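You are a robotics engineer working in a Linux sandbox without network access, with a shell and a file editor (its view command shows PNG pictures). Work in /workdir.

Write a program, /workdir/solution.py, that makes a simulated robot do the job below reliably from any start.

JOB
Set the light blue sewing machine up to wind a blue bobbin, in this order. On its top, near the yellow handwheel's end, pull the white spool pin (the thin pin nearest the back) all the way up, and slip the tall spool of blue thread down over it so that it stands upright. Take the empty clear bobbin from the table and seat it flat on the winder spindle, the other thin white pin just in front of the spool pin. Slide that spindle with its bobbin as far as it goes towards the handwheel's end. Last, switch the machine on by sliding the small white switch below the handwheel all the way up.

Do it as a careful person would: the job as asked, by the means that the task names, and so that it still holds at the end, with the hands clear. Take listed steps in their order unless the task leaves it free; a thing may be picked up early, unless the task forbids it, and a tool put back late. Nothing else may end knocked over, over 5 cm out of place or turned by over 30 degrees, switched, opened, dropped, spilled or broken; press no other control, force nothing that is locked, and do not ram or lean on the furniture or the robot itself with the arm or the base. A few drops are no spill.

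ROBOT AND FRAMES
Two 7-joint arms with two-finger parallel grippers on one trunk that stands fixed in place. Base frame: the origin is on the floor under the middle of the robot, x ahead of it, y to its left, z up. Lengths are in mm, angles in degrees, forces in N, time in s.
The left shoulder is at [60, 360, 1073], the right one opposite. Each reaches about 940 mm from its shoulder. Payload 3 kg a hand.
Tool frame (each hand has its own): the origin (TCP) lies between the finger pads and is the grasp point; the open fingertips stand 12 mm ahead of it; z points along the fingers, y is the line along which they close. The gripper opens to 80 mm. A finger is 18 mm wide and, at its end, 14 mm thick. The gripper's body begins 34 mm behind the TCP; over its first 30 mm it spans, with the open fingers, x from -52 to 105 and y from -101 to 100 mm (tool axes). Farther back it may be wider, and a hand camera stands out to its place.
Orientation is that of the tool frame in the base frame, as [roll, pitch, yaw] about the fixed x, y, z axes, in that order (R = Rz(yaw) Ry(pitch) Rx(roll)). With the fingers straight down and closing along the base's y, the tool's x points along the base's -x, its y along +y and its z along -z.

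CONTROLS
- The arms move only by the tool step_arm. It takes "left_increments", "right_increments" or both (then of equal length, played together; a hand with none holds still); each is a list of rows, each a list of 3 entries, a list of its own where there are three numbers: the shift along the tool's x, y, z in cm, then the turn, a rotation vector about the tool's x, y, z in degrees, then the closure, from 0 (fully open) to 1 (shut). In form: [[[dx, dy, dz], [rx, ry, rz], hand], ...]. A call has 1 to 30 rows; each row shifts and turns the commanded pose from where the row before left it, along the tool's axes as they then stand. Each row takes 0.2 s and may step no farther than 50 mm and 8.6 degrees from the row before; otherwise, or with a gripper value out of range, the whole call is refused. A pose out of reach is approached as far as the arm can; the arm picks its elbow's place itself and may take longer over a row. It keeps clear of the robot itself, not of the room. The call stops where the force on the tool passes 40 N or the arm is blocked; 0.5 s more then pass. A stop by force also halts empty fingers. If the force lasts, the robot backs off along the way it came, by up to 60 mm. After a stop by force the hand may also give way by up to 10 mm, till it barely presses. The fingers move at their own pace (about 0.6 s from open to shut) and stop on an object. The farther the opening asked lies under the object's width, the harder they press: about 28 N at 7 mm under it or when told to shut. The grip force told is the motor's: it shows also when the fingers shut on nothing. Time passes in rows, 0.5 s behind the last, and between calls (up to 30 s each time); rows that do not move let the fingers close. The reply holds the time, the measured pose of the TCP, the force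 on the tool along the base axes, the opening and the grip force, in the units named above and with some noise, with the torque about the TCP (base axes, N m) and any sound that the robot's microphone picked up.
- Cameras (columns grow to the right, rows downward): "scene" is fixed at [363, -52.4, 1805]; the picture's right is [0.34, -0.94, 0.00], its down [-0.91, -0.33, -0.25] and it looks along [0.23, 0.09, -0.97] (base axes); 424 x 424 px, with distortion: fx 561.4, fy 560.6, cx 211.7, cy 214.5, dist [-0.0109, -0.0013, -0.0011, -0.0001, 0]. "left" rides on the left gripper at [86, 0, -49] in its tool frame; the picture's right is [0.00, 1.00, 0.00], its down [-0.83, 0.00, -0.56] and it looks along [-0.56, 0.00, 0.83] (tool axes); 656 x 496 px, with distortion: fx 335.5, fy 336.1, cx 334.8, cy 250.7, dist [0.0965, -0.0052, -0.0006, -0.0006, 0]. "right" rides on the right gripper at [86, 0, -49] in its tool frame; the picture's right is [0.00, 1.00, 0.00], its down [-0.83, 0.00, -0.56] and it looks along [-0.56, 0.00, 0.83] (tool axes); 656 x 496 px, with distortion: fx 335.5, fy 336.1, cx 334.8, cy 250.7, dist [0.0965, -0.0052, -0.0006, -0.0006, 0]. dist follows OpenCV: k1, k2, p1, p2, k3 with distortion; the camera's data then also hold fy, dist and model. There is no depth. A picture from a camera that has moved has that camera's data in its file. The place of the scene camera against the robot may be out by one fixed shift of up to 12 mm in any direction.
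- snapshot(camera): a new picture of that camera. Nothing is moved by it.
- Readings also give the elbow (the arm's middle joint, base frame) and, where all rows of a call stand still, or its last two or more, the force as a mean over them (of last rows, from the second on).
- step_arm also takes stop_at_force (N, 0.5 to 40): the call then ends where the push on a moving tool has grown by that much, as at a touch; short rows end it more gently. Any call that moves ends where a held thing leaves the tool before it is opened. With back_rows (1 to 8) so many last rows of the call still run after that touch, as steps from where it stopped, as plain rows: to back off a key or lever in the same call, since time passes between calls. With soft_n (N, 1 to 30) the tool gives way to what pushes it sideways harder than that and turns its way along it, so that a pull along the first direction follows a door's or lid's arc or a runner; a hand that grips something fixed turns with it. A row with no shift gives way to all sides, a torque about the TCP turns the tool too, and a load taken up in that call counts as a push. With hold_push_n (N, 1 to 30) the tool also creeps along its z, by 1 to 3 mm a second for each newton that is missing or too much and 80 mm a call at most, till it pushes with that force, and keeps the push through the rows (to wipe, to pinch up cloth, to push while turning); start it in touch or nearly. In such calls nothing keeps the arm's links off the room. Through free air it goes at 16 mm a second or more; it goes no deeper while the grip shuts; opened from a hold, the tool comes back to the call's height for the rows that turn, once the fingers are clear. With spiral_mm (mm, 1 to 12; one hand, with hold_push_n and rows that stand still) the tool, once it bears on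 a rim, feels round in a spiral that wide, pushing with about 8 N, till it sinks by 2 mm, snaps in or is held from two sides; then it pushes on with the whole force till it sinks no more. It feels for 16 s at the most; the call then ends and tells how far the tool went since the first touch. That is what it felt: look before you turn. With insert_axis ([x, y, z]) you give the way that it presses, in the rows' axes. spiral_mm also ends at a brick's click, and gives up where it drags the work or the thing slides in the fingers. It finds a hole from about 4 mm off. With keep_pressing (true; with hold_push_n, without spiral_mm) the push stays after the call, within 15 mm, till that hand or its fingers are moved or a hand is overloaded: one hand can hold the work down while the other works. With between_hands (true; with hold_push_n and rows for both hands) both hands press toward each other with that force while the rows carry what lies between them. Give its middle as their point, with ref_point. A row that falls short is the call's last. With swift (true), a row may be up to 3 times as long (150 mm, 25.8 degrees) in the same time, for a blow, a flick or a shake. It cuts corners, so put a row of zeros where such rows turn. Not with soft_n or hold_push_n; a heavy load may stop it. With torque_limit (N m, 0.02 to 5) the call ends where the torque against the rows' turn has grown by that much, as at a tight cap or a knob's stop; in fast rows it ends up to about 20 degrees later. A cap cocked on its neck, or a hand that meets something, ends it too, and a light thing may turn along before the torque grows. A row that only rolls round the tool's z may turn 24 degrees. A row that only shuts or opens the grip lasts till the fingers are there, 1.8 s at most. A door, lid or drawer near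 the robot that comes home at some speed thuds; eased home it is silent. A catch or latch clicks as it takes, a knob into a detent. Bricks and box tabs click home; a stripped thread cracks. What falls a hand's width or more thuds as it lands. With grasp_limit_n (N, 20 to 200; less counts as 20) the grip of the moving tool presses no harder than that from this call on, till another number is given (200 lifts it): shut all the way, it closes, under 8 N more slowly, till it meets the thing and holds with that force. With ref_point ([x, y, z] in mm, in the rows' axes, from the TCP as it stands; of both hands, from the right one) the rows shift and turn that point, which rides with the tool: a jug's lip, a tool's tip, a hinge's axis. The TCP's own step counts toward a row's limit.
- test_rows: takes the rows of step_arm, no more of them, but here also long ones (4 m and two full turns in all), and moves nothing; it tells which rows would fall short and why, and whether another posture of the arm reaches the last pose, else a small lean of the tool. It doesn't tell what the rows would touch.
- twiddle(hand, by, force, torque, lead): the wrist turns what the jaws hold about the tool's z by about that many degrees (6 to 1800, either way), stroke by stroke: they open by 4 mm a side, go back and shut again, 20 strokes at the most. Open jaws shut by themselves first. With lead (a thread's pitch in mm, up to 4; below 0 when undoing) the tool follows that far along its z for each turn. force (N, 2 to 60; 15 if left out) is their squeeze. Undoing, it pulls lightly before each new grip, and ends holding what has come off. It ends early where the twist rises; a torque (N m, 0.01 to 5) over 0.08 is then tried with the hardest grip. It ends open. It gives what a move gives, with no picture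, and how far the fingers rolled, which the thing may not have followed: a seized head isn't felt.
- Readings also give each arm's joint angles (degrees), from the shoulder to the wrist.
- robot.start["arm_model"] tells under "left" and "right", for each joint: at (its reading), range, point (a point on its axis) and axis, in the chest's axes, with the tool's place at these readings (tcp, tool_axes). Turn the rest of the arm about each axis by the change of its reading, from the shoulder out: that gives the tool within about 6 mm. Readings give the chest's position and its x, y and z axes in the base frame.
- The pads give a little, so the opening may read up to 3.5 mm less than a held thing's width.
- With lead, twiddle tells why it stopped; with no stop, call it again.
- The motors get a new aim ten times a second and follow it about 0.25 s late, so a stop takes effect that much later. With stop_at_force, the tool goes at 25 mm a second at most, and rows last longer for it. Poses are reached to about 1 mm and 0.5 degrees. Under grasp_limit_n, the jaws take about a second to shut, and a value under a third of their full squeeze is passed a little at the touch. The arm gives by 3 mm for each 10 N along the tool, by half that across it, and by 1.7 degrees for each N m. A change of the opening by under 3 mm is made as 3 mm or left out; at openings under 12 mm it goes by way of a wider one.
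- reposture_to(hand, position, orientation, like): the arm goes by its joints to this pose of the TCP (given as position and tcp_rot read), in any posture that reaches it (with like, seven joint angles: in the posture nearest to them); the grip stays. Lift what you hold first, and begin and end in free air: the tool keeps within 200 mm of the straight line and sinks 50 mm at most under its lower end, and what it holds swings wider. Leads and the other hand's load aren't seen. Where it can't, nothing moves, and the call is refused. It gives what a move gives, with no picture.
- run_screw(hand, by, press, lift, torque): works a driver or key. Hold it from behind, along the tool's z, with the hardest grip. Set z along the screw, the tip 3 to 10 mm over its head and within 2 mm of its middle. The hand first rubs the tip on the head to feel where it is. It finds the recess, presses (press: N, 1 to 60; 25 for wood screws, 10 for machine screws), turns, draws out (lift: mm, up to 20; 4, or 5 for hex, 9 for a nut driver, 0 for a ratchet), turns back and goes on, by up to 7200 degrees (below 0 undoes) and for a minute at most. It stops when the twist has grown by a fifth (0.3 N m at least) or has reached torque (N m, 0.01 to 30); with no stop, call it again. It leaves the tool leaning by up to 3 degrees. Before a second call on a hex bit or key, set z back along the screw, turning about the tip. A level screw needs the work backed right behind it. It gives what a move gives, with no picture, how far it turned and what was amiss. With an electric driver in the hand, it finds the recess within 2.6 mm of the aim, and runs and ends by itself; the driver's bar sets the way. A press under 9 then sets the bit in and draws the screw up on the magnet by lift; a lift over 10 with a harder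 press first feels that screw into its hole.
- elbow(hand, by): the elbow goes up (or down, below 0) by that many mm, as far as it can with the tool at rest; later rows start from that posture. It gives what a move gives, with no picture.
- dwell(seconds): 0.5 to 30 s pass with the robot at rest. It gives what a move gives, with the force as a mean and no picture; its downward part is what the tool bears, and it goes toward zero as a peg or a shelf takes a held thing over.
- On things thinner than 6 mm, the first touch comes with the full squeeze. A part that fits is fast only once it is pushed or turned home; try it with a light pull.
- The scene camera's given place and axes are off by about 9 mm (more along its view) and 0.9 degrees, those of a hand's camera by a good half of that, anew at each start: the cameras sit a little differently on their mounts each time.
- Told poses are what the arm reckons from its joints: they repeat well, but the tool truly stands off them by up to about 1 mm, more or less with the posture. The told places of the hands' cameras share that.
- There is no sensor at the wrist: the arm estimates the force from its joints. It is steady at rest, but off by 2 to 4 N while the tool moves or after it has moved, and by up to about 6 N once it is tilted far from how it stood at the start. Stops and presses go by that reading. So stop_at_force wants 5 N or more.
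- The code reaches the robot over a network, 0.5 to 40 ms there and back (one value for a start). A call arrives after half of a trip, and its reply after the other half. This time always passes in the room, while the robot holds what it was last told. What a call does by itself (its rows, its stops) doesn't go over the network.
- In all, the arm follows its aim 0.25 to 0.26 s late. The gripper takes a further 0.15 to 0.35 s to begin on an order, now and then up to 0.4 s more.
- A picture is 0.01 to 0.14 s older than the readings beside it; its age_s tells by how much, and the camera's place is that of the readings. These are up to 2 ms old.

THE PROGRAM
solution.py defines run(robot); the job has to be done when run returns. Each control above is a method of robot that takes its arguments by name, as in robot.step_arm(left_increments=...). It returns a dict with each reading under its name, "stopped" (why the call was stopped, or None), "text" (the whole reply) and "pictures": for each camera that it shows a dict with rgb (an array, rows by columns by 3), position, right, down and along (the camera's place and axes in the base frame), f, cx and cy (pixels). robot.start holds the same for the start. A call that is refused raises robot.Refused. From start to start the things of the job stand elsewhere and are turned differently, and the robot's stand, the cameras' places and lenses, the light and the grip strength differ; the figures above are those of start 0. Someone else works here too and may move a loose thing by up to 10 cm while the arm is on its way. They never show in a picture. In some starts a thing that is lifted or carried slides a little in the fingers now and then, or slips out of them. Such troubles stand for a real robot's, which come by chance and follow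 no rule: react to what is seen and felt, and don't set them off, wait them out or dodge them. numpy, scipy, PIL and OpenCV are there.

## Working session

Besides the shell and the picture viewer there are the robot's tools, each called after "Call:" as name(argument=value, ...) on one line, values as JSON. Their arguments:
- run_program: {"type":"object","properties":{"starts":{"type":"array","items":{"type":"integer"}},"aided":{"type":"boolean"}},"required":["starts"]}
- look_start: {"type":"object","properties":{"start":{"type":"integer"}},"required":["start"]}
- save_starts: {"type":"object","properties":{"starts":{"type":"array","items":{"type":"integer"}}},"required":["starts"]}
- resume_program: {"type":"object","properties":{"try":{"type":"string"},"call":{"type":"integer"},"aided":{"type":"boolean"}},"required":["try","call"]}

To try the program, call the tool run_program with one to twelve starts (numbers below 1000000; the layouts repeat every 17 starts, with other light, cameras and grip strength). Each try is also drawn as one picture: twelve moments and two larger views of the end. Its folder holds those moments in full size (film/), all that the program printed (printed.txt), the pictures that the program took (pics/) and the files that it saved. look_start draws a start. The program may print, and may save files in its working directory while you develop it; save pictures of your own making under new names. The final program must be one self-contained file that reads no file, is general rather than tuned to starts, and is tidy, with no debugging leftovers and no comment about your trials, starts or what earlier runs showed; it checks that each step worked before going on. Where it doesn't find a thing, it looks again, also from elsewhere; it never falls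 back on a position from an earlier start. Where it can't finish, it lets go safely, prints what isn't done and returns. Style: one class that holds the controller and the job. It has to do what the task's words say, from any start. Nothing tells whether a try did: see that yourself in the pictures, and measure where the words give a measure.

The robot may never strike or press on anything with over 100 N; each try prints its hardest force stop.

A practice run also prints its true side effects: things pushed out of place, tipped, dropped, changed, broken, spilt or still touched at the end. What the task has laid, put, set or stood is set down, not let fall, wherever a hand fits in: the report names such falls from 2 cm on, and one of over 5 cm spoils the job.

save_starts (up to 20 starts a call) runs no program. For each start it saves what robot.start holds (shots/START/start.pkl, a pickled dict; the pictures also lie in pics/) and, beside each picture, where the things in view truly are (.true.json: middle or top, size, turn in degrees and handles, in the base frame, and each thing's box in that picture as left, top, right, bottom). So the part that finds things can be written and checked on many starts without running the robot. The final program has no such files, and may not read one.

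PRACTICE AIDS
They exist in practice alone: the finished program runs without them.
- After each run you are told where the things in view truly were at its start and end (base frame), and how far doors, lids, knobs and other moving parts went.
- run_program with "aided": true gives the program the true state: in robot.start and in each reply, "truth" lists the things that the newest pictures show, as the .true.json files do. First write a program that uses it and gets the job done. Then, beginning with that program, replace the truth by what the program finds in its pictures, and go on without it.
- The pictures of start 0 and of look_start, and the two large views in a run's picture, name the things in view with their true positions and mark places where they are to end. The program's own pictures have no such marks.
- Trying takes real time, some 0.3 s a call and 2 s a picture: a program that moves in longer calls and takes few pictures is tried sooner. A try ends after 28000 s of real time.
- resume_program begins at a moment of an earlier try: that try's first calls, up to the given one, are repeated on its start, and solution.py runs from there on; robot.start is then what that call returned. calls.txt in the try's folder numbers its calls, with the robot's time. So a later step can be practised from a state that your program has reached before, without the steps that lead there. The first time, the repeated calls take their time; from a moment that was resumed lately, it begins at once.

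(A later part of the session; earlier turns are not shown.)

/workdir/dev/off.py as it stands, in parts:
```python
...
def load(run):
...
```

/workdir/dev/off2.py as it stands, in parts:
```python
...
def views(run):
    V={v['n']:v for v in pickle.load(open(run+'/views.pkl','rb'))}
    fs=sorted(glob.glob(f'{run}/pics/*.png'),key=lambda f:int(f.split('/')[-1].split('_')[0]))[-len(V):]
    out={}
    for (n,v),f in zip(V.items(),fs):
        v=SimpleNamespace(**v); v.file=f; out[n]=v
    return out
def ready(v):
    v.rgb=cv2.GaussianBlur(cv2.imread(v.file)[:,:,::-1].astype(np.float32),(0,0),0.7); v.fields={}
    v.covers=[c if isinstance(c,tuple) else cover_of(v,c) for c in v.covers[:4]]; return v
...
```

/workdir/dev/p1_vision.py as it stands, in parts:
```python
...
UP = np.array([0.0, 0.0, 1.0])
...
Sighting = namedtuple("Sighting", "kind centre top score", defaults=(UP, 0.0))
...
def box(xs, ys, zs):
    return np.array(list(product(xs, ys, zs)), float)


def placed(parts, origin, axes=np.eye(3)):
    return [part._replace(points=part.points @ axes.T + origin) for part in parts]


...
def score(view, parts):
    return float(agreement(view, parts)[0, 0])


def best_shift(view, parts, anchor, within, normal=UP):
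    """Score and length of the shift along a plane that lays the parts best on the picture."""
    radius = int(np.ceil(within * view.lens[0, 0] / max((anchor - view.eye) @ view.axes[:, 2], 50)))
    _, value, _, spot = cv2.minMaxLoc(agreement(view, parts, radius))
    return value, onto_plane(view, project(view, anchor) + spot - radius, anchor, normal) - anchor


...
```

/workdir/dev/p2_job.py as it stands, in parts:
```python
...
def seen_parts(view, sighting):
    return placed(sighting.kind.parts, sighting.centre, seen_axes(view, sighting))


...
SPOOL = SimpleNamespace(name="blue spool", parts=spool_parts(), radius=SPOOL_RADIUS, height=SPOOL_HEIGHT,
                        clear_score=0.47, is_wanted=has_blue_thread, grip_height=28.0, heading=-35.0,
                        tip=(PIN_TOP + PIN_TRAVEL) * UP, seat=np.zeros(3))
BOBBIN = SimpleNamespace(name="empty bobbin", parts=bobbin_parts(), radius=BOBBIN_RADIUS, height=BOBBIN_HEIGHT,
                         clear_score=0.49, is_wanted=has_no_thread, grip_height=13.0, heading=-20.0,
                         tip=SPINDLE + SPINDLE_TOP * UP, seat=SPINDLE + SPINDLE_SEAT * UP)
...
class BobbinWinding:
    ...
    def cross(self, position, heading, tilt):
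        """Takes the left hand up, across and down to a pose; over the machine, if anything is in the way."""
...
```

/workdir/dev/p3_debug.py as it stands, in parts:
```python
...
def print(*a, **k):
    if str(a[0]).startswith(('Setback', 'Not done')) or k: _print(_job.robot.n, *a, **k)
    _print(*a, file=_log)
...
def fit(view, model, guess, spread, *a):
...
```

View /workdir/dev/a.png

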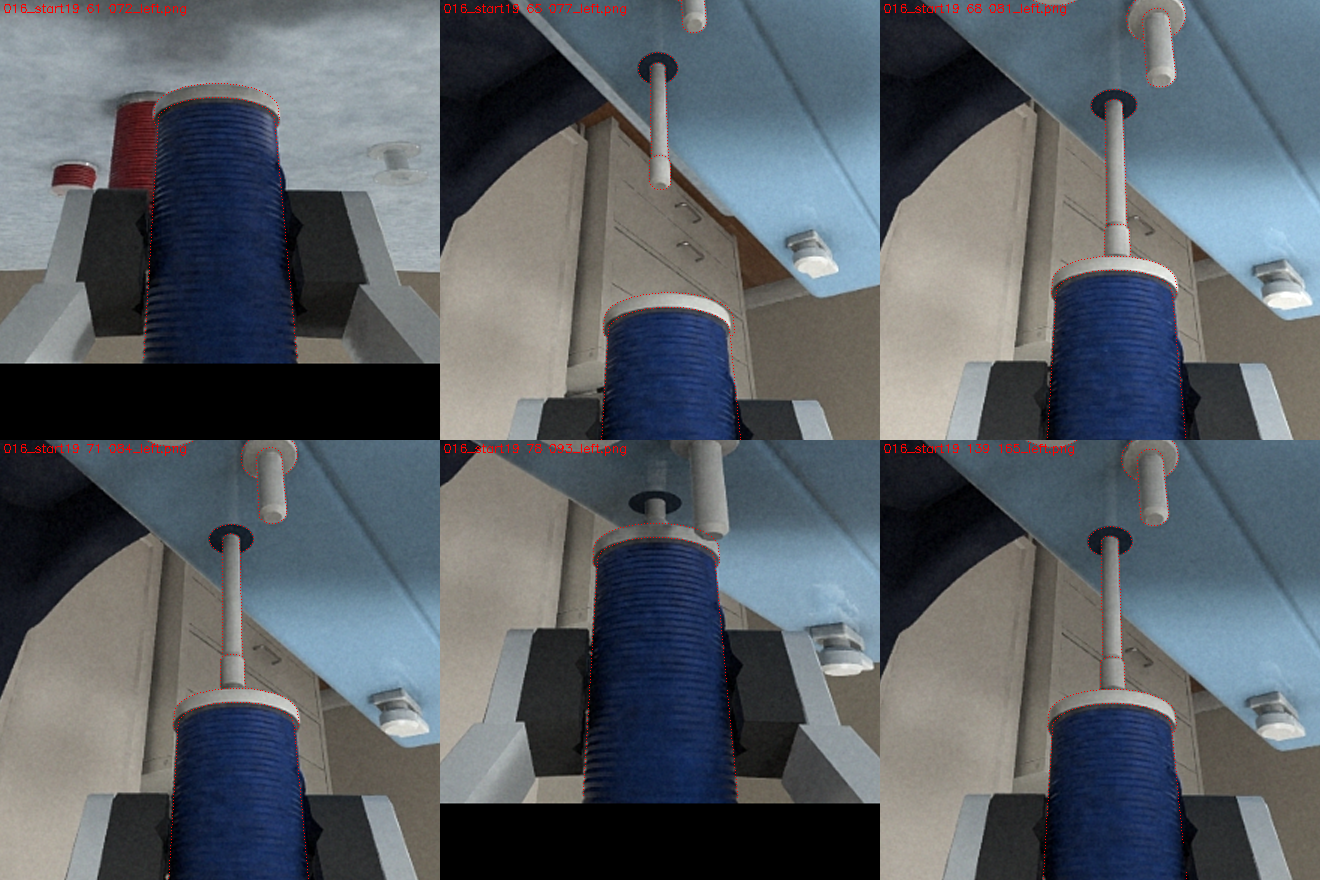

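```bash
cd /workdir; cat dev/off2.py; cat dev/t8.py; python3 - <<'E'
import json,glob
f=sorted(glob.glob('shots/0/pics/*scene*.true.json'))[0]
print(json.dumps(json.load(open(f)))[:1800])
E
```

```text
exec(open('dev/p1_vision.py').read()+open('dev/p2_job.py').read())
import pickle, glob, time
np.set_printoptions(precision=2,suppress=True,linewidth=200)
def views(run):
    V={v['n']:v for v in pickle.load(open(run+'/views.pkl','rb'))}
    fs=sorted(glob.glob(f'{run}/pics/*.png'),key=lambda f:int(f.split('/')[-1].split('_')[0]))[-len(V):]
    out={}
    for (n,v),f in zip(V.items(),fs):
        v=SimpleNamespace(**v); v.file=f; out[n]=v
    return out
def ready(v):
    v.rgb=cv2.GaussianBlur(cv2.imread(v.file)[:,:,::-1].astype(np.float32),(0,0),0.7); v.fields={}
    v.covers=[c if isinstance(c,tuple) else cover_of(v,c) for c in v.covers[:4]]; return v
def draw(v,parts,c=None,k=3,S=320,txt=''):
    L=outlines(v,parts); P=np.vstack([l.pixels for l in L]) if L else np.zeros((1,2))
    if c is None: c=P.mean(0)
    im=cv2.warpAffine(np.clip(v.rgb[:,:,::-1],0,255).astype(np.uint8),np.array([[k,0,S/2-k*c[0]],[0,k,S/2-k*c[1]]]),(S,S),flags=cv2.INTER_CUBIC)
    for x,y in np.round((P-c)*k+S/2).astype(int): cv2.circle(im,(int(x),int(y)),0,(0,0,255),-1)
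    cv2.putText(im,txt,(3,12),0,0.4,(0,0,255),1)
    return im
def sheet(ims,cols,out='dev/a.png'):
    ims=list(ims)
    while len(ims)%cols: ims.append(np.zeros_like(ims[0]))
    cv2.imwrite(out,np.vstack([np.hstack(ims[i:i+cols]) for i in range(0,len(ims),cols)]))
def fake(origin,yaw=0.0):
    j=BobbinWinding.__new__(BobbinWinding); j.origin=np.array(origin,float); j.yaw=yaw; j.lift=32; j.slide=0; j.spool_on=True; j.bobbin_on=False; j.load=None; j.others=[]; j.clutter=cKDTree(np.empty((0,2))); j.last_held={}
    return j
exec(open('dev/off2.py').read())
import re,sys
base=spool_parts()
def var(top,bot): return [base[0],base[1]._replace(ink=top),base[2],base[3]._replace(ink=bot)]
end,neck=22,19.4
NT=tuple(-x for x in THREAD)
def ring(n): return [base[0],base[1]._replace(solid=False),Part(lathe(0,(12.95,end)))]+[Part(lathe(0,(12.95,neck)),NT,k==n-1) for k in range(n)]+base[2:]
M={'any':base,'ring':ring(1),'ring2':[p for p in ring(1)[:4]]+[base[2]._replace(solid=False),base[2],base[3]]}
for run in sorted(glob.glob('runs/015_*')+glob.glob('runs/013_*')):
    V=views(run); ns=[int(m) for m in re.findall(r'fit measure_load pic (\d+)',open(run+'/debug.txt').read())]
    ns=[n for n in ns if V[n].state['left_finger_gap']>22.5][:5]
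    print(run,ns)
    for name,parts in M.items():
        SPOOL.parts=parts; out=''
        for n in ns:
            v=ready(V[n]); P=np.array(v.state['left_position']); R=Rotation.from_euler('xyz',v.state['left_tcp_rot'],degrees=True).as_matrix()
            held=Sighting(SPOOL,P+R@[1.2,0,0]-5.5*UP); ps=placed(seen_parts(v,held),-held.centre)
            tries=[(*best_shift(v,placed(ps,c),c,0.6),c) for c in held.centre-np.outer(np.arange(-4,28),UP)]
            _,sh,c=max(tries,key=lambda t:t[0])
            c,val=fit(v,lambda c:placed(ps,c),c+sh,[.5,.5,1],(4,3,2,1.5))
            out+=' (%.1f %.1f %.1f %.2f)'%(*((c-P)@R),val)
        print('  %5s'%name,out)
{"time_s": 0.0, "things": [{"name": "spool pin", "centre": [650.0, -117.0, 978.0], "handles": [[650.0, -117.0, 994.0]], "moves": "slides", "axis": [0.0, 0.0, 1.0], "now": -0.0, "shut_open": [0.0, 32.0]}, {"name": "thread spool", "centre": [645.0, 151.0, 772.0], "size": [26.0, 26.0, 44.0], "yaw": 108.0, "tilt": 0, "foot_top_z": [750.0, 794.0], "box": [153, 156, 168, 176]}, {"name": "spool pin seat", "top": [650.0, -117.0, 986.0], "size": [30.0, 30.0], "yaw": -180.0}, {"name": "empty bobbin", "centre": [745.0, 207.0, 756.0], "size": [20.0, 20.0, 12.0], "yaw": 53.0, "tilt": 0, "foot_top_z": [750.0, 762.0], "box": [148, 109, 158, 121]}, {"name": "winder spindle seat", "top": [630.0, -94.0, 990.0], "size": [24.0, 24.0], "yaw": -180.0}, {"name": "power switch", "centre": [587.0, -59.0, 853.0], "handles": [[585.0, -59.0, 853.0]], "moves": "slides", "axis": [0.0, 0.0, 1.0], "now": -0.0, "shut_open": [0.0, 10.0], "box": [255, 217, 261, 223]}, {"name": "winder spindle", "centre": [630.0, -94.0, 995.0], "moves": "turns", "axis": [0.0, 0.0, 1.0], "pivot": [630.0, -94.0, 986.0], "now": -0.0, "shut_open": [0.0, 360.0], "box": [292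, 176, 300, 185]}, {"name": "handwheel", "centre": [580.0, -87.0, 940.0], "handles": [[578.0, -87.0, 940.0]], "moves": "turns", "axis": [-1.0, 0.0, 0.0], "pivot": [583.0, -87.0, 940.0], "now": -0.0, "shut_open": [0.0, 360.0], "box": [259, 204, 297, 229]}, {"name": "stitch dial", "centre": [726.0, -30.0, 947.0], "handles": [[726.0, -29.0, 947.0]], "moves": "turns", "axis": [0.0, -1.0, 0.0], "pivot": [726.0, -35.0, 947.0], "now": 40.0, "shut_open": [0.0, 280.0], "box": [264, 107, 282, 139]}, {"name": "sewing machine", "centre": [727.0, -87.0, 875.0], "size": [272.0, 109.0, 251.0], "yaw": -180.0, "tilt": 0, "foot_top_z": [750.0, 1001.0], "box": [241, 53, 359, 2
```

```bash
cd /workdir; cat > dev/t10.py <<'E'
exec(open('dev/off2.py').read())
import re,sys
def pose(v):
    return np.array(v.state['left_position']), Rotation.from_euler('xyz',v.state['left_tcp_rot'],degrees=True).as_matrix()
def nums(s): return np.array(re.findall(r'-?\d+\.?\d*',s),float)
def grasps(run):
    V=views(run); out=[]; loc=None
    for line in open(run+'/debug.txt'):
        m=re.search(r'fit locate pic (\d+) \[(.*)\]',line)
        if m: loc=nums(m[2])[:3]; ln=int(m[1])
        m=re.search(r'open_to left 0.00 .* at \[(.*?)\]',line)
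        if m: at=nums(m[1])
        m=re.search(r'grasp (\w)\((.*?)\) Grip\(h(-?\d+) t(-?\d+) b(\d+).* True',line)
        if m:
            R=pose(V[ln])[1]
            out.append(SimpleNamespace(kind=SPOOL if m[1]=='b' else BOBBIN,tilt=int(m[4]),lying='L' in m[2],prior=(loc-at)@R*[1,0,1],top=UP@R,views=[],loc=loc))
        m=re.search(r'fit measure_load pic (\d+)',line)
        if m and out: out[-1].views.append(V[int(m[1])])
    return [g for g in out if g.views and not g.lying]
def free(v,g,centre):
    P,R=pose(v); held=Sighting(g.kind,P+R@centre,R@g.top); ps=placed(seen_parts(v,held),-held.centre)
    if g.kind is BOBBIN: v.covers=[]
    tries=[(*best_shift(v,placed(ps,c),c,1),c) for c in held.centre-np.outer(np.arange(-1,0.65*g.kind.height),UP)]
    _,sh,c=max(tries,key=lambda t:t[0])
    c,val=fit(v,lambda c:placed(ps,c),c+sh,[.5,.5,1],(4,3,2,1.5))
    return (c-P)@R,val
def two(v,g,centre):
    P,R=pose(v); held=Sighting(g.kind,P+R@centre,R@g.top); ps=seen_parts(v,held)
    if g.kind is BOBBIN: v.covers=[]
    B=np.array([-held.top,R[:,1]])
    model=lambda u: placed(ps,np.array(u)@B)
    guess=max(product(np.arange(-1,0.7*g.kind.height,0.5),(-0.5,0,0.5)),key=lambda u:score(v,model(u)))
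    u,val=fit(v,model,guess,[1,1],(3,2,1.5))
    return (held.centre+u@B-P)@R,val
def show(c,g):
    d=c-g.prior; down=-d@g.top; h=d+down*g.top
    return '(%4.1f %4.1f %4.1f'%(np.sign(h[0])*np.hypot(h[0],h[2]),d[1],down)
if __name__=='__main__':
  for run in sorted(glob.glob('runs/01[56]_*')):
    for g in grasps(run):
        if g.kind is not (SPOOL if sys.argv[1]=='s' else BOBBIN): continue
        print(run[5:],'t',g.tilt,g.prior)
        for f in (free,two):
            print('   %4s'%f.__name__,' '.join(show(c,g)+' %.2f)'%val for c,val in (f(ready(v),g,g.prior) for v in g.views[:5])))
E
python3 dev/t10.py s
```

```text
015_start10 t 10 [ 2.11 -0.    6.34]
   free ( 0.1  0.5 -0.2 0.70) ( 0.3  0.5 -0.7 0.65) (-0.1  0.6 -0.0 0.60) (-1.8  0.8  0.5 0.57)
    two (-0.0  0.5 -0.2 0.68) (-0.0  0.4 -0.5 0.65) (-0.0  0.6 -0.1 0.58) (-0.0  0.7 -0.1 0.54)
015_start13 t 20 [ 1.83 -0.    6.42]
   free (-1.5  0.2  0.7 0.53)
    two (-0.0  0.1 -0.0 0.54)
015_start14 t 10 [ 0.67 -0.    5.68]
   free ( 0.6  0.4 -1.1 0.59) ( 0.8  0.2 -0.7 0.58) ( 1.1  0.3 -0.7 0.56) ( 0.9  0.4 -0.7 0.55) ( 0.8 -0.0 -0.5 0.41)
    two (-0.0  0.5 -0.9 0.59) (-0.0  0.3 -0.5 0.57) (-0.0  0.3 -0.4 0.57) (-0.0  0.4 -0.5 0.55) (-0.0  0.0 -0.3 0.40)
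015_start14 t 10 [ 0.7  -0.    5.89]
   free ( 1.0  0.3 -0.6 0.61)
    two (-0.0  0.3 -0.3 0.56)
015_start14 t 10 [ 1.49 -0.    5.8 ]
   free ( 1.1  0.0 -0.4 0.55) ( 0.8  0.1 -0.5 0.57) ( 0.5  0.3 -0.7 0.54) ( 1.2  0.6 -0.5 0.54) (-0.1  0.2 -0.5 0.46)
    two (-0.0  0.2 -0.1 0.58) (-0.0  0.2 -0.3 0.57) (-0.0  0.3 -0.6 0.55) (-0.0  0.6 -0.2 0.58) (-0.0  0.2 -0.6 0.46)
015_start14 t 10 [ 1.43 -0.    5.57]
   free ( 0.5 -0.2 -0.4 0.50) ( 0.5  0.2  0.1 0.58) ( 0.7  0.5 -0.4 0.54) ( 0.4  0.3 -0.6 0.47)
    two ( 0.0 -0.1 -0.2 0.51) (-0.0  0.2  0.2 0.57) (-0.0  0.5 -0.2 0.56) (-0.0  0.3 -0.5 0.46)
015_start14 t 10 [1.19 0.   5.62]
   free ( 0.5  0.1 -0.3 0.62) ( 0.5  0.4 -0.7 0.62) ( 0.5  0.2 -0.5 0.58) ( 0.8  0.2 -0.4 0.50)
    two ( 0.0  0.2 -0.2 0.62) ( 0.0  0.4 -0.5 0.63) ( 0.0  0.3 -0.4 0.58) ( 0.0  0.2 -0.2 0.49)
015_start14 t 10 [0.87 0.   4.98]
   free ( 0.7  0.4 -0.4 0.65) ( 0.9  0.4 -0.2 0.67) ( 1.0  0.4 -0.5 0.65) ( 0.9  0.3 -0.4 0.63) ( 1.0  0.3 -0.3 0.53)
    two (-0.0  0.4 -0.2 0.64) ( 0.0  0.4  0.1 0.68) ( 0.0  0.4 -0.2 0.65) (-0.0  0.2 -0.1 0.65) ( 0.0  0.3 -0.0 0.53)
015_start15 t 10 [ 1.56 -0.    6.45]
   free ( 0.4  0.1 -0.6 0.69) ( 0.2  0.3 -0.1 0.66) ( 0.0  0.4 -0.5 0.64) (-1.0  0.2 -0.2 0.53)
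    two ( 0.0  0.1 -0.4 0.68) ( 0.0  0.3 -0.1 0.67) ( 0.0  0.3 -0.5 0.64) ( 0.0  0.3 -0.5 0.55)
015_start16 t 2 [-0.   -0.    5.12]
   free ( 0.4  0.6 -0.4 0.76) ( 0.4  0.5 -0.3 0.74) ( 0.5  0.5 -0.4 0.76) ( 0.1  0.5 -0.1 0.65)
    two (-0.0  0.7 -0.2 0.75) (-0.0  0.5 -0.1 0.74) (-0.0  0.5 -0.2 0.76) (-0.0  0.5 -0.1 0.65)
015_start28 t 12 [ 2.06 -0.    6.01]
   free ( 0.1 -0.0  0.1 0.68) ( 0.4  0.3  0.3 0.67) ( 0.6  0.3  0.1 0.63) (-1.5  0.0  0.6 0.52)
    two (-0.0 -0.0  0.1 0.66) ( 0.0  0.3  0.4 0.67) ( 0.0  0.3  0.3 0.63) ( 0.0  0.1  0.3 0.57)
015_start4 t 10 [0.95 0.   5.6 ]
   free ( 0.5 -0.3 -0.3 0.54) ( 1.1 -0.3 -0.3 0.60) ( 0.6 -0.1 -0.4 0.54) ( 1.4  0.1 -0.4 0.37)
    two (-0.0 -0.3 -0.1 0.53) (-0.0 -0.3  0.0 0.60) (-0.0 -0.2 -0.2 0.56) (-0.0 -0.1 -0.0 0.39)
015_start7 t 11 [1.58 0.   5.76]
   free ( 1.7  0.5 16.7 0.67) ( 1.8  0.4 16.7 0.64) ( 0.6  0.3 18.2 0.65) (-0.5 -0.1 18.4 0.66)
    two ( 0.0  0.4 18.4 0.64) ( 0.0  0.2 18.5 0.64) ( 0.0  0.3 18.5 0.64) (-0.0 -0.1 18.2 0.65)
016_start13 t 20 [1.95 0.   5.97]
   free (-0.5  0.2 13.1 0.57) ( 0.4 -0.1 12.9 0.67) ( 0.9 -0.3 12.4 0.66)
    two (-0.0  0.2 12.9 0.56) ( 0.0 -0.1 13.0 0.65) ( 0.0 -0.4 12.8 0.66)
016_start14 t 10 [0.67 0.   5.57]
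   free ( 1.5  0.6 26.9 0.71) ( 1.9  0.6 28.8 0.81)
    two (-0.0  0.5 27.7 0.63) (-0.0  0.6 29.6 0.71)
016_start14 t 10 [ 1.27 -0.    6.31]
   free ( 1.3  0.2 -1.0 0.64) ( 0.8  0.5 -1.1 0.66) ( 1.1  0.6 -1.0 0.62)
    two (-0.0  0.2 -0.7 0.62) (-0.0  0.5 -0.8 0.68) (-0.0  0.6 -0.7 0.64)
016_start17 t 2 [ 0.62 -0.    5.87]
   free ( 0.2  0.6  0.2 0.64) ( 0.7 -0.0 -0.3 0.59) ( 0.5  0.2 -0.3 0.58)
    two (-0.0  0.5  0.3 0.61) (-0.0  0.1 -0.1 0.59) (-0.0  0.1 -0.0 0.57)
016_start18 t 20 [ 1.76 -0.    5.37]
   free (-0.0  0.3 -0.2 0.67) ( 0.5  0.4  0.1 0.66) (-0.1  0.4 -0.2 0.64) ( 0.2 -0.0 -0.2 0.65)
    two ( 0.0  0.3 -0.2 0.66) ( 0.0  0.4  0.2 0.66) ( 0.0  0.4 -0.2 0.64) (-0.0 -0.0 -0.2 0.65)
016_start19 t 20 [ 1.65 -0.    5.9 ]
   free ( 2.5  0.5 -0.3 0.72) ( 4.1 -0.2 -0.8 0.71) ( 3.7 -0.1 -0.4 0.71) ( 4.0 -0.2 -0.5 0.71) ( 4.3  0.3 -0.8 0.68)
    two ( 0.0  0.3  0.9 0.63) (-0.0 -0.4  1.1 0.62) (-0.0 -0.4  1.4 0.60) (-0.0 -0.5  1.4 0.59) (-0.0 -0.0  1.2 0.57)
016_start19 t 20 [ 2.78 -0.    5.35]
   free ( 0.2 -0.2  0.3 0.57) ( 3.7  0.2 -1.4 0.66) ( 1.3 -0.1  0.2 0.66) ( 3.8  0.2 -1.4 0.63)
    two (-0.0 -0.2  0.4 0.56) (-0.0 -0.0  0.4 0.59) (-0.0 -0.2  0.8 0.57) (-0.0 -0.1  0.5 0.57)
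016_start20 t 10 [1.43 0.   6.  ]
   free ( 0.3  0.5 -0.2 0.59) ( 0.4  0.2 -0.2 0.64) ( 0.4  0.5 -0.2 0.61)
    two (-0.0  0.4 -0.1 0.58) (-0.0  0.1 -0.1 0.63) (-0.0  0.5 -0.2 0.61)
016_start21 t 10 [ 1.39 -0.    6.79]
   free ( 0.4  0.1 -0.3 0.72) ( 1.1  0.3  0.1 0.79) ( 0.7 -0.1  0.2 0.70) ( 1.1  0.3 -0.2 0.73)
    two (-0.0  0.1 -0.0 0.69) ( 0.0  0.3  0.9 0.74) ( 0.0 -0.1  0.6 0.68) (-0.0  0.3  0.6 0.69)
016_start22 t 21 [2.51 0.   4.69]
   free (-0.0 -0.1  0.2 0.62) (-0.7 -0.3 -0.1 0.60) (-0.6 -0.3 -0.0 0.64)
    two (-0.0 -0.0  0.2 0.63) (-0.0 -0.4 -0.1 0.60) (-0.0 -0.2 -0.1 0.61)
```

```bash
cd /workdir; python3 dev/t10.py b; for r in runs/01[56]_*; do echo -n "$r taps: "; grep -c " 8 0.80 " $r/debug.txt; done
```

```text
015_start10 t 0 [-0.04  0.    7.88]
   free (-1.5  0.8  0.9 0.77) (-1.1  0.3  0.3 0.76) (-1.2  0.5  0.7 0.79) (-0.8  0.6  0.1 0.85)
    two ( 0.0  0.9 -0.2 0.76) ( 0.0  0.4 -0.6 0.75) ( 0.0  0.6 -0.2 0.77) ( 0.0  0.6 -0.5 0.84)
015_start15 t 10 [1.36 0.   9.33]
   free (-1.6  0.0  0.7 0.74) (-1.1  0.1  0.1 0.68) (-1.7 -0.1  0.6 0.68) (-0.9  0.1 -0.2 0.65) (-1.4  0.1 -0.1 0.73)
    two (-0.0  0.1 -0.2 0.74) (-0.0  0.1 -0.5 0.68) ( 0.0 -0.0 -0.4 0.64) (-0.0  0.1 -0.7 0.64) (-0.0  0.1 -0.9 0.73)
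015_start16 t 0 [-0.25  0.    6.77]
   free (-0.9  0.6  0.5 0.76) (-0.9  0.3  0.6 0.74) (-0.9  0.1  0.4 0.68) ( 0.1  0.1 -0.4 0.75)
    two (-0.0  0.5 -0.1 0.74) ( 0.0  0.3  0.1 0.74) (-0.0  0.0 -0.2 0.67) ( 0.0  0.1 -0.3 0.75)
015_start28 t 2 [0.39 0.   8.23]
   free (-0.4 -0.2 -0.1 0.78) ( 0.3 -0.1  0.1 0.80) ( 0.3  0.4  0.3 0.79) ( 0.6  0.2 -0.2 0.85)
    two (-0.0 -0.2 -0.3 0.78) (-0.0 -0.1  0.3 0.80) ( 0.0  0.4  0.5 0.79) ( 0.0  0.2  0.2 0.84)
015_start4 t 0 [ 0.28 -0.    8.02]
   free (-1.1 -0.3  0.4 0.71) (-0.5 -0.2  0.2 0.72) (-0.6 -0.3  0.1 0.75) (-0.1 -0.3 -0.2 0.81)
    two (-0.0 -0.3 -0.3 0.71) (-0.0 -0.2 -0.2 0.71) (-0.0 -0.2 -0.3 0.74) (-0.0 -0.3 -0.3 0.81)
015_start7 t 10 [2.11 0.   8.97]
   free ( 0.1  0.5 -0.4 0.69)
    two (-0.0  0.5 -0.3 0.68)
015_start7 t 5 [1.74 0.   8.13]
   free (-1.6  0.2  0.2 0.57) (-1.1  0.1 -0.1 0.65) (-0.7  0.3 -0.3 0.62) (-0.7  0.3 -0.4 0.71)
    two ( 0.0  0.2 -0.9 0.51) ( 0.0  0.1 -0.6 0.64) ( 0.0  0.3 -0.7 0.61) ( 0.0  0.3 -0.8 0.72)
016_start13 t 9 [-0.09  0.    8.84]
   free (-1.7 -0.4  0.8 0.73) ( 0.7 -0.4 -0.4 0.74) (-0.1 -0.3 -0.1 0.66) ( 0.3 -0.5 -0.0 0.66)
    two (-0.0 -0.6 -0.0 0.70) (-0.0 -0.4 -0.1 0.74) (-0.0 -0.3 -0.2 0.65) (-0.0 -0.5  0.2 0.68)
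016_start14 t 0 [-0.45 -0.    7.66]
   free (-0.3  0.8 -0.1 0.80) (-0.9  0.5  0.1 0.78) (-1.0  0.2  0.4 0.75)
    two ( 0.0  0.8 -0.3 0.80) ( 0.0  0.5 -0.5 0.77) ( 0.0  0.1 -0.3 0.73)
016_start17 t 0 [-0.16 -0.    8.1 ]
   free (-0.6  0.5  0.2 0.81) (-0.5 -0.0  0.3 0.78) (-0.1  0.1  0.1 0.73)
    two ( 0.0  0.5 -0.2 0.80) (-0.0 -0.0  0.0 0.78) (-0.0  0.1  0.0 0.73)
016_start18 t 10 [ 2.19 -0.    8.96]
   free (-0.9 -0.1  0.5 0.45) ( 0.6  0.1 -0.5 0.70) ( 0.6  0.0 -0.3 0.66)
    two ( 0.0 -0.1  0.0 0.41) (-0.0  0.2 -0.2 0.70) (-0.0  0.0  0.0 0.68)
016_start19 t 10 [1.68 0.   8.14]
   free (-1.8 -0.1  0.3 0.34) ( 0.3 -0.0  0.1 0.78) ( 0.6 -0.3 -0.2 0.67) ( 0.7 -0.3 -0.2 0.66)
    two (-0.0 -0.4 -0.4 0.29) (-0.0 -0.0  0.2 0.78) (-0.0 -0.2  0.0 0.66) (-0.0 -0.3  0.1 0.67)
016_start20 t 0 [ 0.33 -0.    7.61]
   free (-1.2  0.6  0.8 0.75) (-0.8  0.2  0.3 0.76) (-0.6  0.1 -0.1 0.71)
    two ( 0.0  0.6 -0.1 0.74) ( 0.0  0.2 -0.3 0.76) ( 0.0  0.1 -0.5 0.70)
016_start21 t 0 [ 0.6  -0.    7.54]
   free (-0.3 -0.0  0.1 0.78) (-0.5 -0.3 -0.1 0.72) (-0.9 -0.1 -0.1 0.67)
    two (-0.0 -0.1 -0.1 0.78) (-0.0 -0.3 -0.4 0.72) (-0.0 -0.1 -0.7 0.63)
016_start22 t 11 [ 1.51 -0.    7.59]
   free (-0.3 -0.2  0.2 0.70) (-1.0 -0.2  0.5 0.75) ( 1.7 -0.5 -0.1 0.73)
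    two (-0.0 -0.2  0.0 0.70) (-0.0 -0.2  0.1 0.75) (-0.0 -0.5  0.6 0.75)
runs/015_start10 taps: 2
runs/015_start13 taps: 0
runs/015_start14 taps: 0
runs/015_start15 taps: 1
runs/015_start16 taps: 1
runs/015_start28 taps: 1
runs/015_start4 taps: 3
runs/015_start7 taps: 1
runs/016_start13 taps: 1
runs/016_start14 taps: 6
runs/016_start17 taps: 1
runs/016_start18 taps: 1
runs/016_start19 taps: 1
runs/016_start20 taps: 3
runs/016_start21 taps: 3
runs/016_start22 taps: 3
```

```bash
cd /workdir; cat > dev/t11.py <<'E'
import sys; sys.argv=['','x']
src=open('dev/t10.py').read().split("if __name__")[0]; exec(src)
for run in sorted(glob.glob('runs/01[56]_*')):
    G=[g for g in grasps(run) if g.kind is BOBBIN]
    if not G: continue
    g=G[-1]; lines=open(run+'/debug.txt').read().split('\n'); taps=[]; seats=[]
    for i,l in enumerate(lines):
        m=re.search(r'measure_load view\d+ -> None centre \[(.*?)\]',l)
        if m and not taps: c=nums(m[1])
        if ' 8 0.80 ' in l: taps.append(nums(lines[i+1].split('bobbin')[1]))
        if ' 8 1 h' in l and 'feel left' in l: seats.append(nums(lines[i+1].split('bobbin')[1]))
    d=c-g.prior; down=-d@g.top; h=d+down*g.top; dx=np.sign(h[0])*np.hypot(h[0],h[2])
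    print(run[5:].ljust(12),'free-prior %.1f'%dx,' '.join('(%.1f %.1f %.1f)'%tuple(t) for t in taps),'| seat',' '.join('(%.1f %.1f %.1f)'%tuple(t) for t in seats),'=> err free %.1f prior %.1f'%(taps[-1][0],taps[-1][0]+dx))
E
python3 dev/t11.py
```

```text
015_start10  free-prior -1.4 (-0.2 -0.1 20.1) (0.2 0.1 16.1) | seat (0.4 -0.2 9.9) (0.3 0.2 2.9) => err free 0.2 prior -1.2
015_start15  free-prior -0.7 (0.4 0.1 16.8) | seat (0.7 -0.1 11.1) (0.7 0.0 4.0) => err free 0.4 prior -0.3
015_start16  free-prior -0.4 (0.4 0.5 17.4) | seat (0.3 0.5 11.0) (0.1 0.5 3.4) => err free 0.4 prior -0.0
015_start28  free-prior 0.5 (-0.3 -0.1 16.9) | seat (0.2 -0.2 10.9) (-0.1 -0.4 3.1) => err free -0.3 prior 0.2
015_start4   free-prior -0.2 (-0.6 -0.6 20.6) (-0.8 -0.1 20.7) (0.4 -0.1 17.2) | seat (-0.1 -0.0 10.5) (-0.2 -0.2 3.4) => err free 0.4 prior 0.2
015_start7   free-prior -0.5 (-0.2 -0.3 16.8) | seat (-0.3 -0.3 10.5) (-0.4 -0.2 3.6) => err free -0.2 prior -0.7
016_start13  free-prior 1.3 (-0.2 -0.2 16.4) | seat (-0.3 -0.8 10.8) (0.1 -0.8 3.8) => err free -0.2 prior 1.1
016_start14  free-prior -1.0 (0.4 0.6 20.8) (0.1 -0.3 20.5) (-0.6 0.7 20.6) (0.1 0.3 20.6) (-0.3 0.3 20.8) (0.8 0.0 16.8) | seat (0.6 0.2 11.2) (0.4 -0.2 3.5) => err free 0.8 prior -0.2
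016_start17  free-prior 0.1 (0.1 0.1 17.5) | seat (-0.2 0.2 10.5) (-0.0 0.2 3.6) => err free 0.1 prior 0.2
016_start18  free-prior 0.2 (0.0 -0.8 16.9) | seat (0.3 -0.5 11.1) (-0.2 -0.6 3.6) => err free 0.0 prior 0.3
016_start19  free-prior 1.1 (-0.2 -0.2 17.1) | seat (-0.2 0.0 10.7) (-0.6 -0.0 3.9) => err free -0.2 prior 0.9
016_start20  free-prior -1.4 (-0.2 -0.5 20.4) (-0.7 0.4 20.4) (0.4 0.1 16.1) | seat (0.5 0.2 10.1) (0.6 -0.3 3.2) => err free 0.4 prior -0.9
016_start21  free-prior -1.3 (-0.1 0.2 20.5) (1.1 -0.7 20.7) (1.0 0.1 16.5) | seat (1.2 0.3 9.1) (1.2 -0.2 3.3) => err free 1.0 prior -0.3
016_start22  free-prior 0.2 (0.0 -0.1 20.4) (-1.2 0.2 20.3) (0.8 0.2 16.7) | seat (0.9 0.0 9.9) (1.1 -0.3 3.1) => err free 0.8 prior 1.0
```

```bash
cd /workdir; cat > dev/t12.py <<'E'
import sys; sys.argv=['','x']
src=open('dev/t10.py').read().split("if __name__")[0]; exec(src)
def mix(v,g,sx):
    P,R=pose(v); held=Sighting(g.kind,P+R@g.prior,R@g.top); ps=seen_parts(v,held)
    if g.kind is BOBBIN: v.covers=[]
    B=np.array([np.cross(R[:,1],UP),R[:,1],-UP])
    model=lambda u: placed(ps,np.array(u)@B)
    guess=max(box([0],(-0.5,0,0.5),np.arange(-1,0.7*g.kind.height,0.5)),key=lambda u:score(v,model(u)))
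    u,val=fit(v,model,guess,[sx,1,1],(3,2,1.5))
    return (held.centre+u@B-P)@R,val
def hx(c,g):
    d=c-g.prior; down=-d@g.top; h=d+down*g.top; return np.sign(h[0])*np.hypot(h[0],h[2])
S=(0.05,0.1,0.15,0.25,0.5); E=[]
for run in sorted(glob.glob('runs/01[56]_*')):
    G=[g for g in grasps(run) if g.kind is BOBBIN]
    if not G: continue
    g=G[-1]; lines=open(run+'/debug.txt').read().split('\n'); taps=[]; seats=[]
    for i,l in enumerate(lines):
        m=re.search(r'measure_load view(\d+) -> None centre \[(.*?)\]',l)
        if m and not taps: c=nums(m[2]); n=int(m[1])
        if ' 8 0.80 ' in l: taps.append(nums(lines[i+1].split('bobbin')[1]))
        if ' 8 1 h' in l and 'feel left' in l: seats.append(nums(lines[i+1].split('bobbin')[1]))
    v=ready([v for v in g.views if v.n==n][0]); ref=(taps[-1][0]+seats[0][0])/2
    e=[ref]+[ref+hx(c,g)-hx(mix(v,g,s)[0],g) for s in S]; E.append(e)
    print(run[5:].ljust(12),np.array(e))
print('mean',np.mean(E,0),'\nsd  ',np.std(E,0))
for run in sorted(glob.glob('runs/01[56]_*')):
    for g in grasps(run):
        if g.kind is SPOOL:
            print(run[5:],'t',g.tilt,'|'.join(' '.join('%4.1f'%hx(mix(ready(v),g,s)[0],g) for v in g.views[:3]) for s in (0.1,0.15)))
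E
python3 dev/t12.py
```

```text
015_start10  [ 0.32 -1.04 -0.99 -0.91 -0.72 -0.36]
015_start15  [ 0.55 -0.13 -0.11 -0.09 -0.03  0.12]
015_start16  [ 0.39 -0.05 -0.04 -0.02  0.02  0.09]
015_start28  [-0.03  0.47  0.43  0.36  0.22  0.01]
015_start4   [ 0.15 -0.01 -0.01 -0.01  0.    0.01]
015_start7   [-0.22 -0.75 -0.71 -0.66 -0.56 -0.4 ]
016_start13  [-0.23  1.07  1.07  1.07  1.07  1.09]
016_start14  [ 0.69 -0.28 -0.25 -0.21 -0.11  0.07]
016_start17  [-0.06  0.04  0.01 -0.04 -0.13 -0.25]
016_start18  [0.16 0.38 0.36 0.33 0.26 0.08]
016_start19  [-0.23  0.91  0.89  0.86  0.76  0.51]
016_start20  [ 0.47 -0.89 -0.84 -0.77 -0.62 -0.38]
016_start21  [ 1.12 -0.13 -0.07  0.04  0.28  0.58]
016_start22  [0.84 1.07 1.04 1.   0.88 0.44]
mean [0.28 0.05 0.06 0.07 0.1  0.12] 
sd   [0.41 0.66 0.63 0.6  0.52 0.41]
015_start10 t 10  0.0  0.1  0.1| 0.1  0.2  0.2
015_start13 t 20 -0.1|-0.1
015_start14 t 10  0.1  0.1  0.0| 0.3  0.3  0.2
015_start14 t 10  0.1| 0.2
015_start14 t 10 -0.0  0.1  0.1| 0.0  0.2  0.1
015_start14 t 10  0.0  0.1  0.1| 0.1  0.2  0.1
015_start14 t 10  0.1  0.1  0.0| 0.1  0.1  0.1
015_start14 t 10  0.1  0.1  0.1| 0.1  0.2  0.3
015_start15 t 10  0.1  0.0  0.0| 0.2 -0.0  0.0
015_start16 t 2  0.1  0.1  0.1| 0.2  0.1  0.2
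015_start28 t 12  0.0  0.2  0.2| 0.0  0.3  0.3
015_start4 t 10  0.1  0.0  0.1| 0.1  0.2  0.1
015_start7 t 11  0.1  0.0  0.1| 0.1  0.1  0.2
016_start13 t 20 -0.2  0.1 -0.0|-0.2  0.3  0.1
016_start14 t 10  0.1  0.1| 0.2  0.1
016_start14 t 10 -0.0  0.1  0.0|-0.0  0.3  0.2
016_start17 t 2  0.0  0.1  0.0| 0.0  0.1  0.1
016_start18 t 20  0.0  0.1 -0.0| 0.0  0.2 -0.0
016_start19 t 20  0.0  0.0  0.0| 0.0  0.0  0.0
016_start19 t 20 -0.0 -0.0 -0.0|-0.1 -0.1 -0.1
016_start20 t 10  0.1  0.1  0.1| 0.2  0.2  0.2
016_start21 t 10 -0.0  0.0 -0.0|-0.1  0.0 -0.1
016_start22 t 21 -0.0 -0.1 -0.1|-0.1 -0.2 -0.2
```

```bash
cd /workdir; sed -i 's/^S=(0.05.*/S=(0.4,0.5,0.7,1.0); E=[]/; s/for s in (0.1,0.15)/for s in (0.4,0.5,0.7)/' dev/t12.py; python3 dev/t12.py
```

```text
015_start10  [ 0.32 -0.46 -0.36 -0.23 -0.14]
015_start15  [0.55 0.07 0.12 0.21 0.28]
015_start16  [0.39 0.07 0.09 0.13 0.16]
015_start28  [-0.03  0.07  0.01 -0.06 -0.1 ]
015_start4   [0.15 0.01 0.01 0.02 0.02]
015_start7   [-0.22 -0.45 -0.4  -0.37 -0.33]
016_start13  [-0.23  1.07  1.09  1.1   1.11]
016_start14  [0.69 0.01 0.07 0.13 0.14]
016_start17  [-0.06 -0.22 -0.25 -0.29 -0.31]
016_start18  [ 0.16  0.15  0.08  0.   -0.05]
016_start19  [-0.23  0.6   0.51  0.38  0.28]
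016_start20  [ 0.47 -0.44 -0.38 -0.31 -0.28]
016_start21  [1.12 0.51 0.58 0.65 0.71]
016_start22  [0.84 0.63 0.44 0.22 0.02]
mean [0.28 0.11 0.12 0.11 0.11] 
sd   [0.41 0.44 0.41 0.39 0.39]
015_start10 t 10  0.1  0.3  0.4| 0.1  0.4  0.4| 0.1  0.4  0.4
015_start13 t 20 -1.3|-1.4|-1.4
015_start14 t 10  0.6  0.6  0.7| 0.6  0.6  0.8| 0.7  0.7  0.9
015_start14 t 10  0.6| 0.6| 0.7
015_start14 t 10 -0.2  0.5  0.3|-0.0  0.5  0.3|-0.3  0.6  0.4
015_start14 t 10  0.2  0.4  0.3| 0.2  0.5  0.4| 0.2  0.5  0.4
015_start14 t 10  0.3  0.3  0.3| 0.3  0.3  0.3| 0.3  0.3  0.3
015_start14 t 10  0.3  0.5  0.7| 0.3  0.5  0.7| 0.3  0.5  0.8
015_start15 t 10  0.5  0.0  0.1| 0.5  0.0  0.1| 0.6  0.0  0.2
015_start16 t 2  0.4  0.3  0.4| 0.5  0.4  0.5| 0.5  0.4  0.5
015_start28 t 12  0.1  0.5  0.7| 0.1  0.5  0.8| 0.2  0.6  0.8
015_start4 t 10  0.2  0.9  0.4| 0.2  0.9  0.4| 0.3  1.0  0.4
015_start7 t 11  0.3  0.2  0.6| 0.3  0.3  0.6| 0.4  0.3  0.7
016_start13 t 20 -0.2  0.9  0.7|-0.2  1.0  0.8|-0.2  1.0  0.9
016_start14 t 10  0.7  0.6| 0.8  0.8| 1.1  1.2
016_start14 t 10  0.9  0.7  0.9| 1.0  0.8  1.0| 1.1  0.8  1.0
016_start17 t 2  0.0  0.3  0.4| 0.1  0.4  0.5| 0.1  0.7  0.7
016_start18 t 20  0.1  0.4 -0.0| 0.1  0.4 -0.0| 0.1  0.4 -0.0
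016_start19 t 20  0.1  0.2  0.3| 0.1  0.3  0.5| 0.2  0.5  1.0
016_start19 t 20 -0.3 -0.4 -0.3|-0.4 -0.5 -0.3|-0.4 -0.6 -0.4
016_start20 t 10  0.3  0.4  0.4| 0.3  0.4  0.4| 0.3  0.4  0.4
016_start21 t 10 -0.2  0.1 -0.2|-0.2  0.1 -0.2|-0.2  0.1 -0.2
016_start22 t 21 -0.1 -0.4 -0.4|-0.1 -0.4 -0.4|-0.1 -0.5 -0.5
```

```bash
cd /workdir; sed -n 66,86p runs/016_start14/calls.txt | cut -c1-420; ls runs/016_start14 runs/016_start14/film; cat runs/016_start14/printed.txt | head
```

```text
66 84.3 s dwell
67 84.3 s snapshot
68 86.2 s step_arm
69 87.4 s step_arm
70 91.3 s step_arm
71 95.2 s step_arm
72 96.3 s dwell
73 96.3 s snapshot
74 100.4 s step_arm
75 103.0 s step_arm
76 104.0 s dwell
77 104.0 s snapshot
78 105.8 s step_arm
79 107.0 s step_arm
80 108.1 s step_arm
81 111.2 s step_arm
82 115.5 s step_arm
83 116.5 s dwell
84 116.6 s snapshot
85 118.4 s step_arm
86 119.4 s dwell
runs/016_start14:
calls.txt
debug.txt
film
film.png
pics
printed.txt
solution.py
views.pkl

runs/016_start14/film:
00_0s.png
01_20s.png
02_38s.png
03_64s.png
04_86s.png
05_106s.png
06_136s.png
07_165s.png
08_209s.png
09_260s.png
10_305s.png
11_368s.png
68 Setback: the blue spool slipped out
79 Setback: the right arm can't reach its aim
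94 Setback: the spool pushed the pin down
```

```bash
cd /workdir; python3 - <<'E'
import cv2,numpy as np
a=[cv2.imread('runs/016_start14/film/'+f) for f in ('04_86s.png','05_106s.png')]
print(a[0].shape); cv2.imwrite('dev/a.png',np.hstack(a))
E
```

```text
(400, 640, 3)
```

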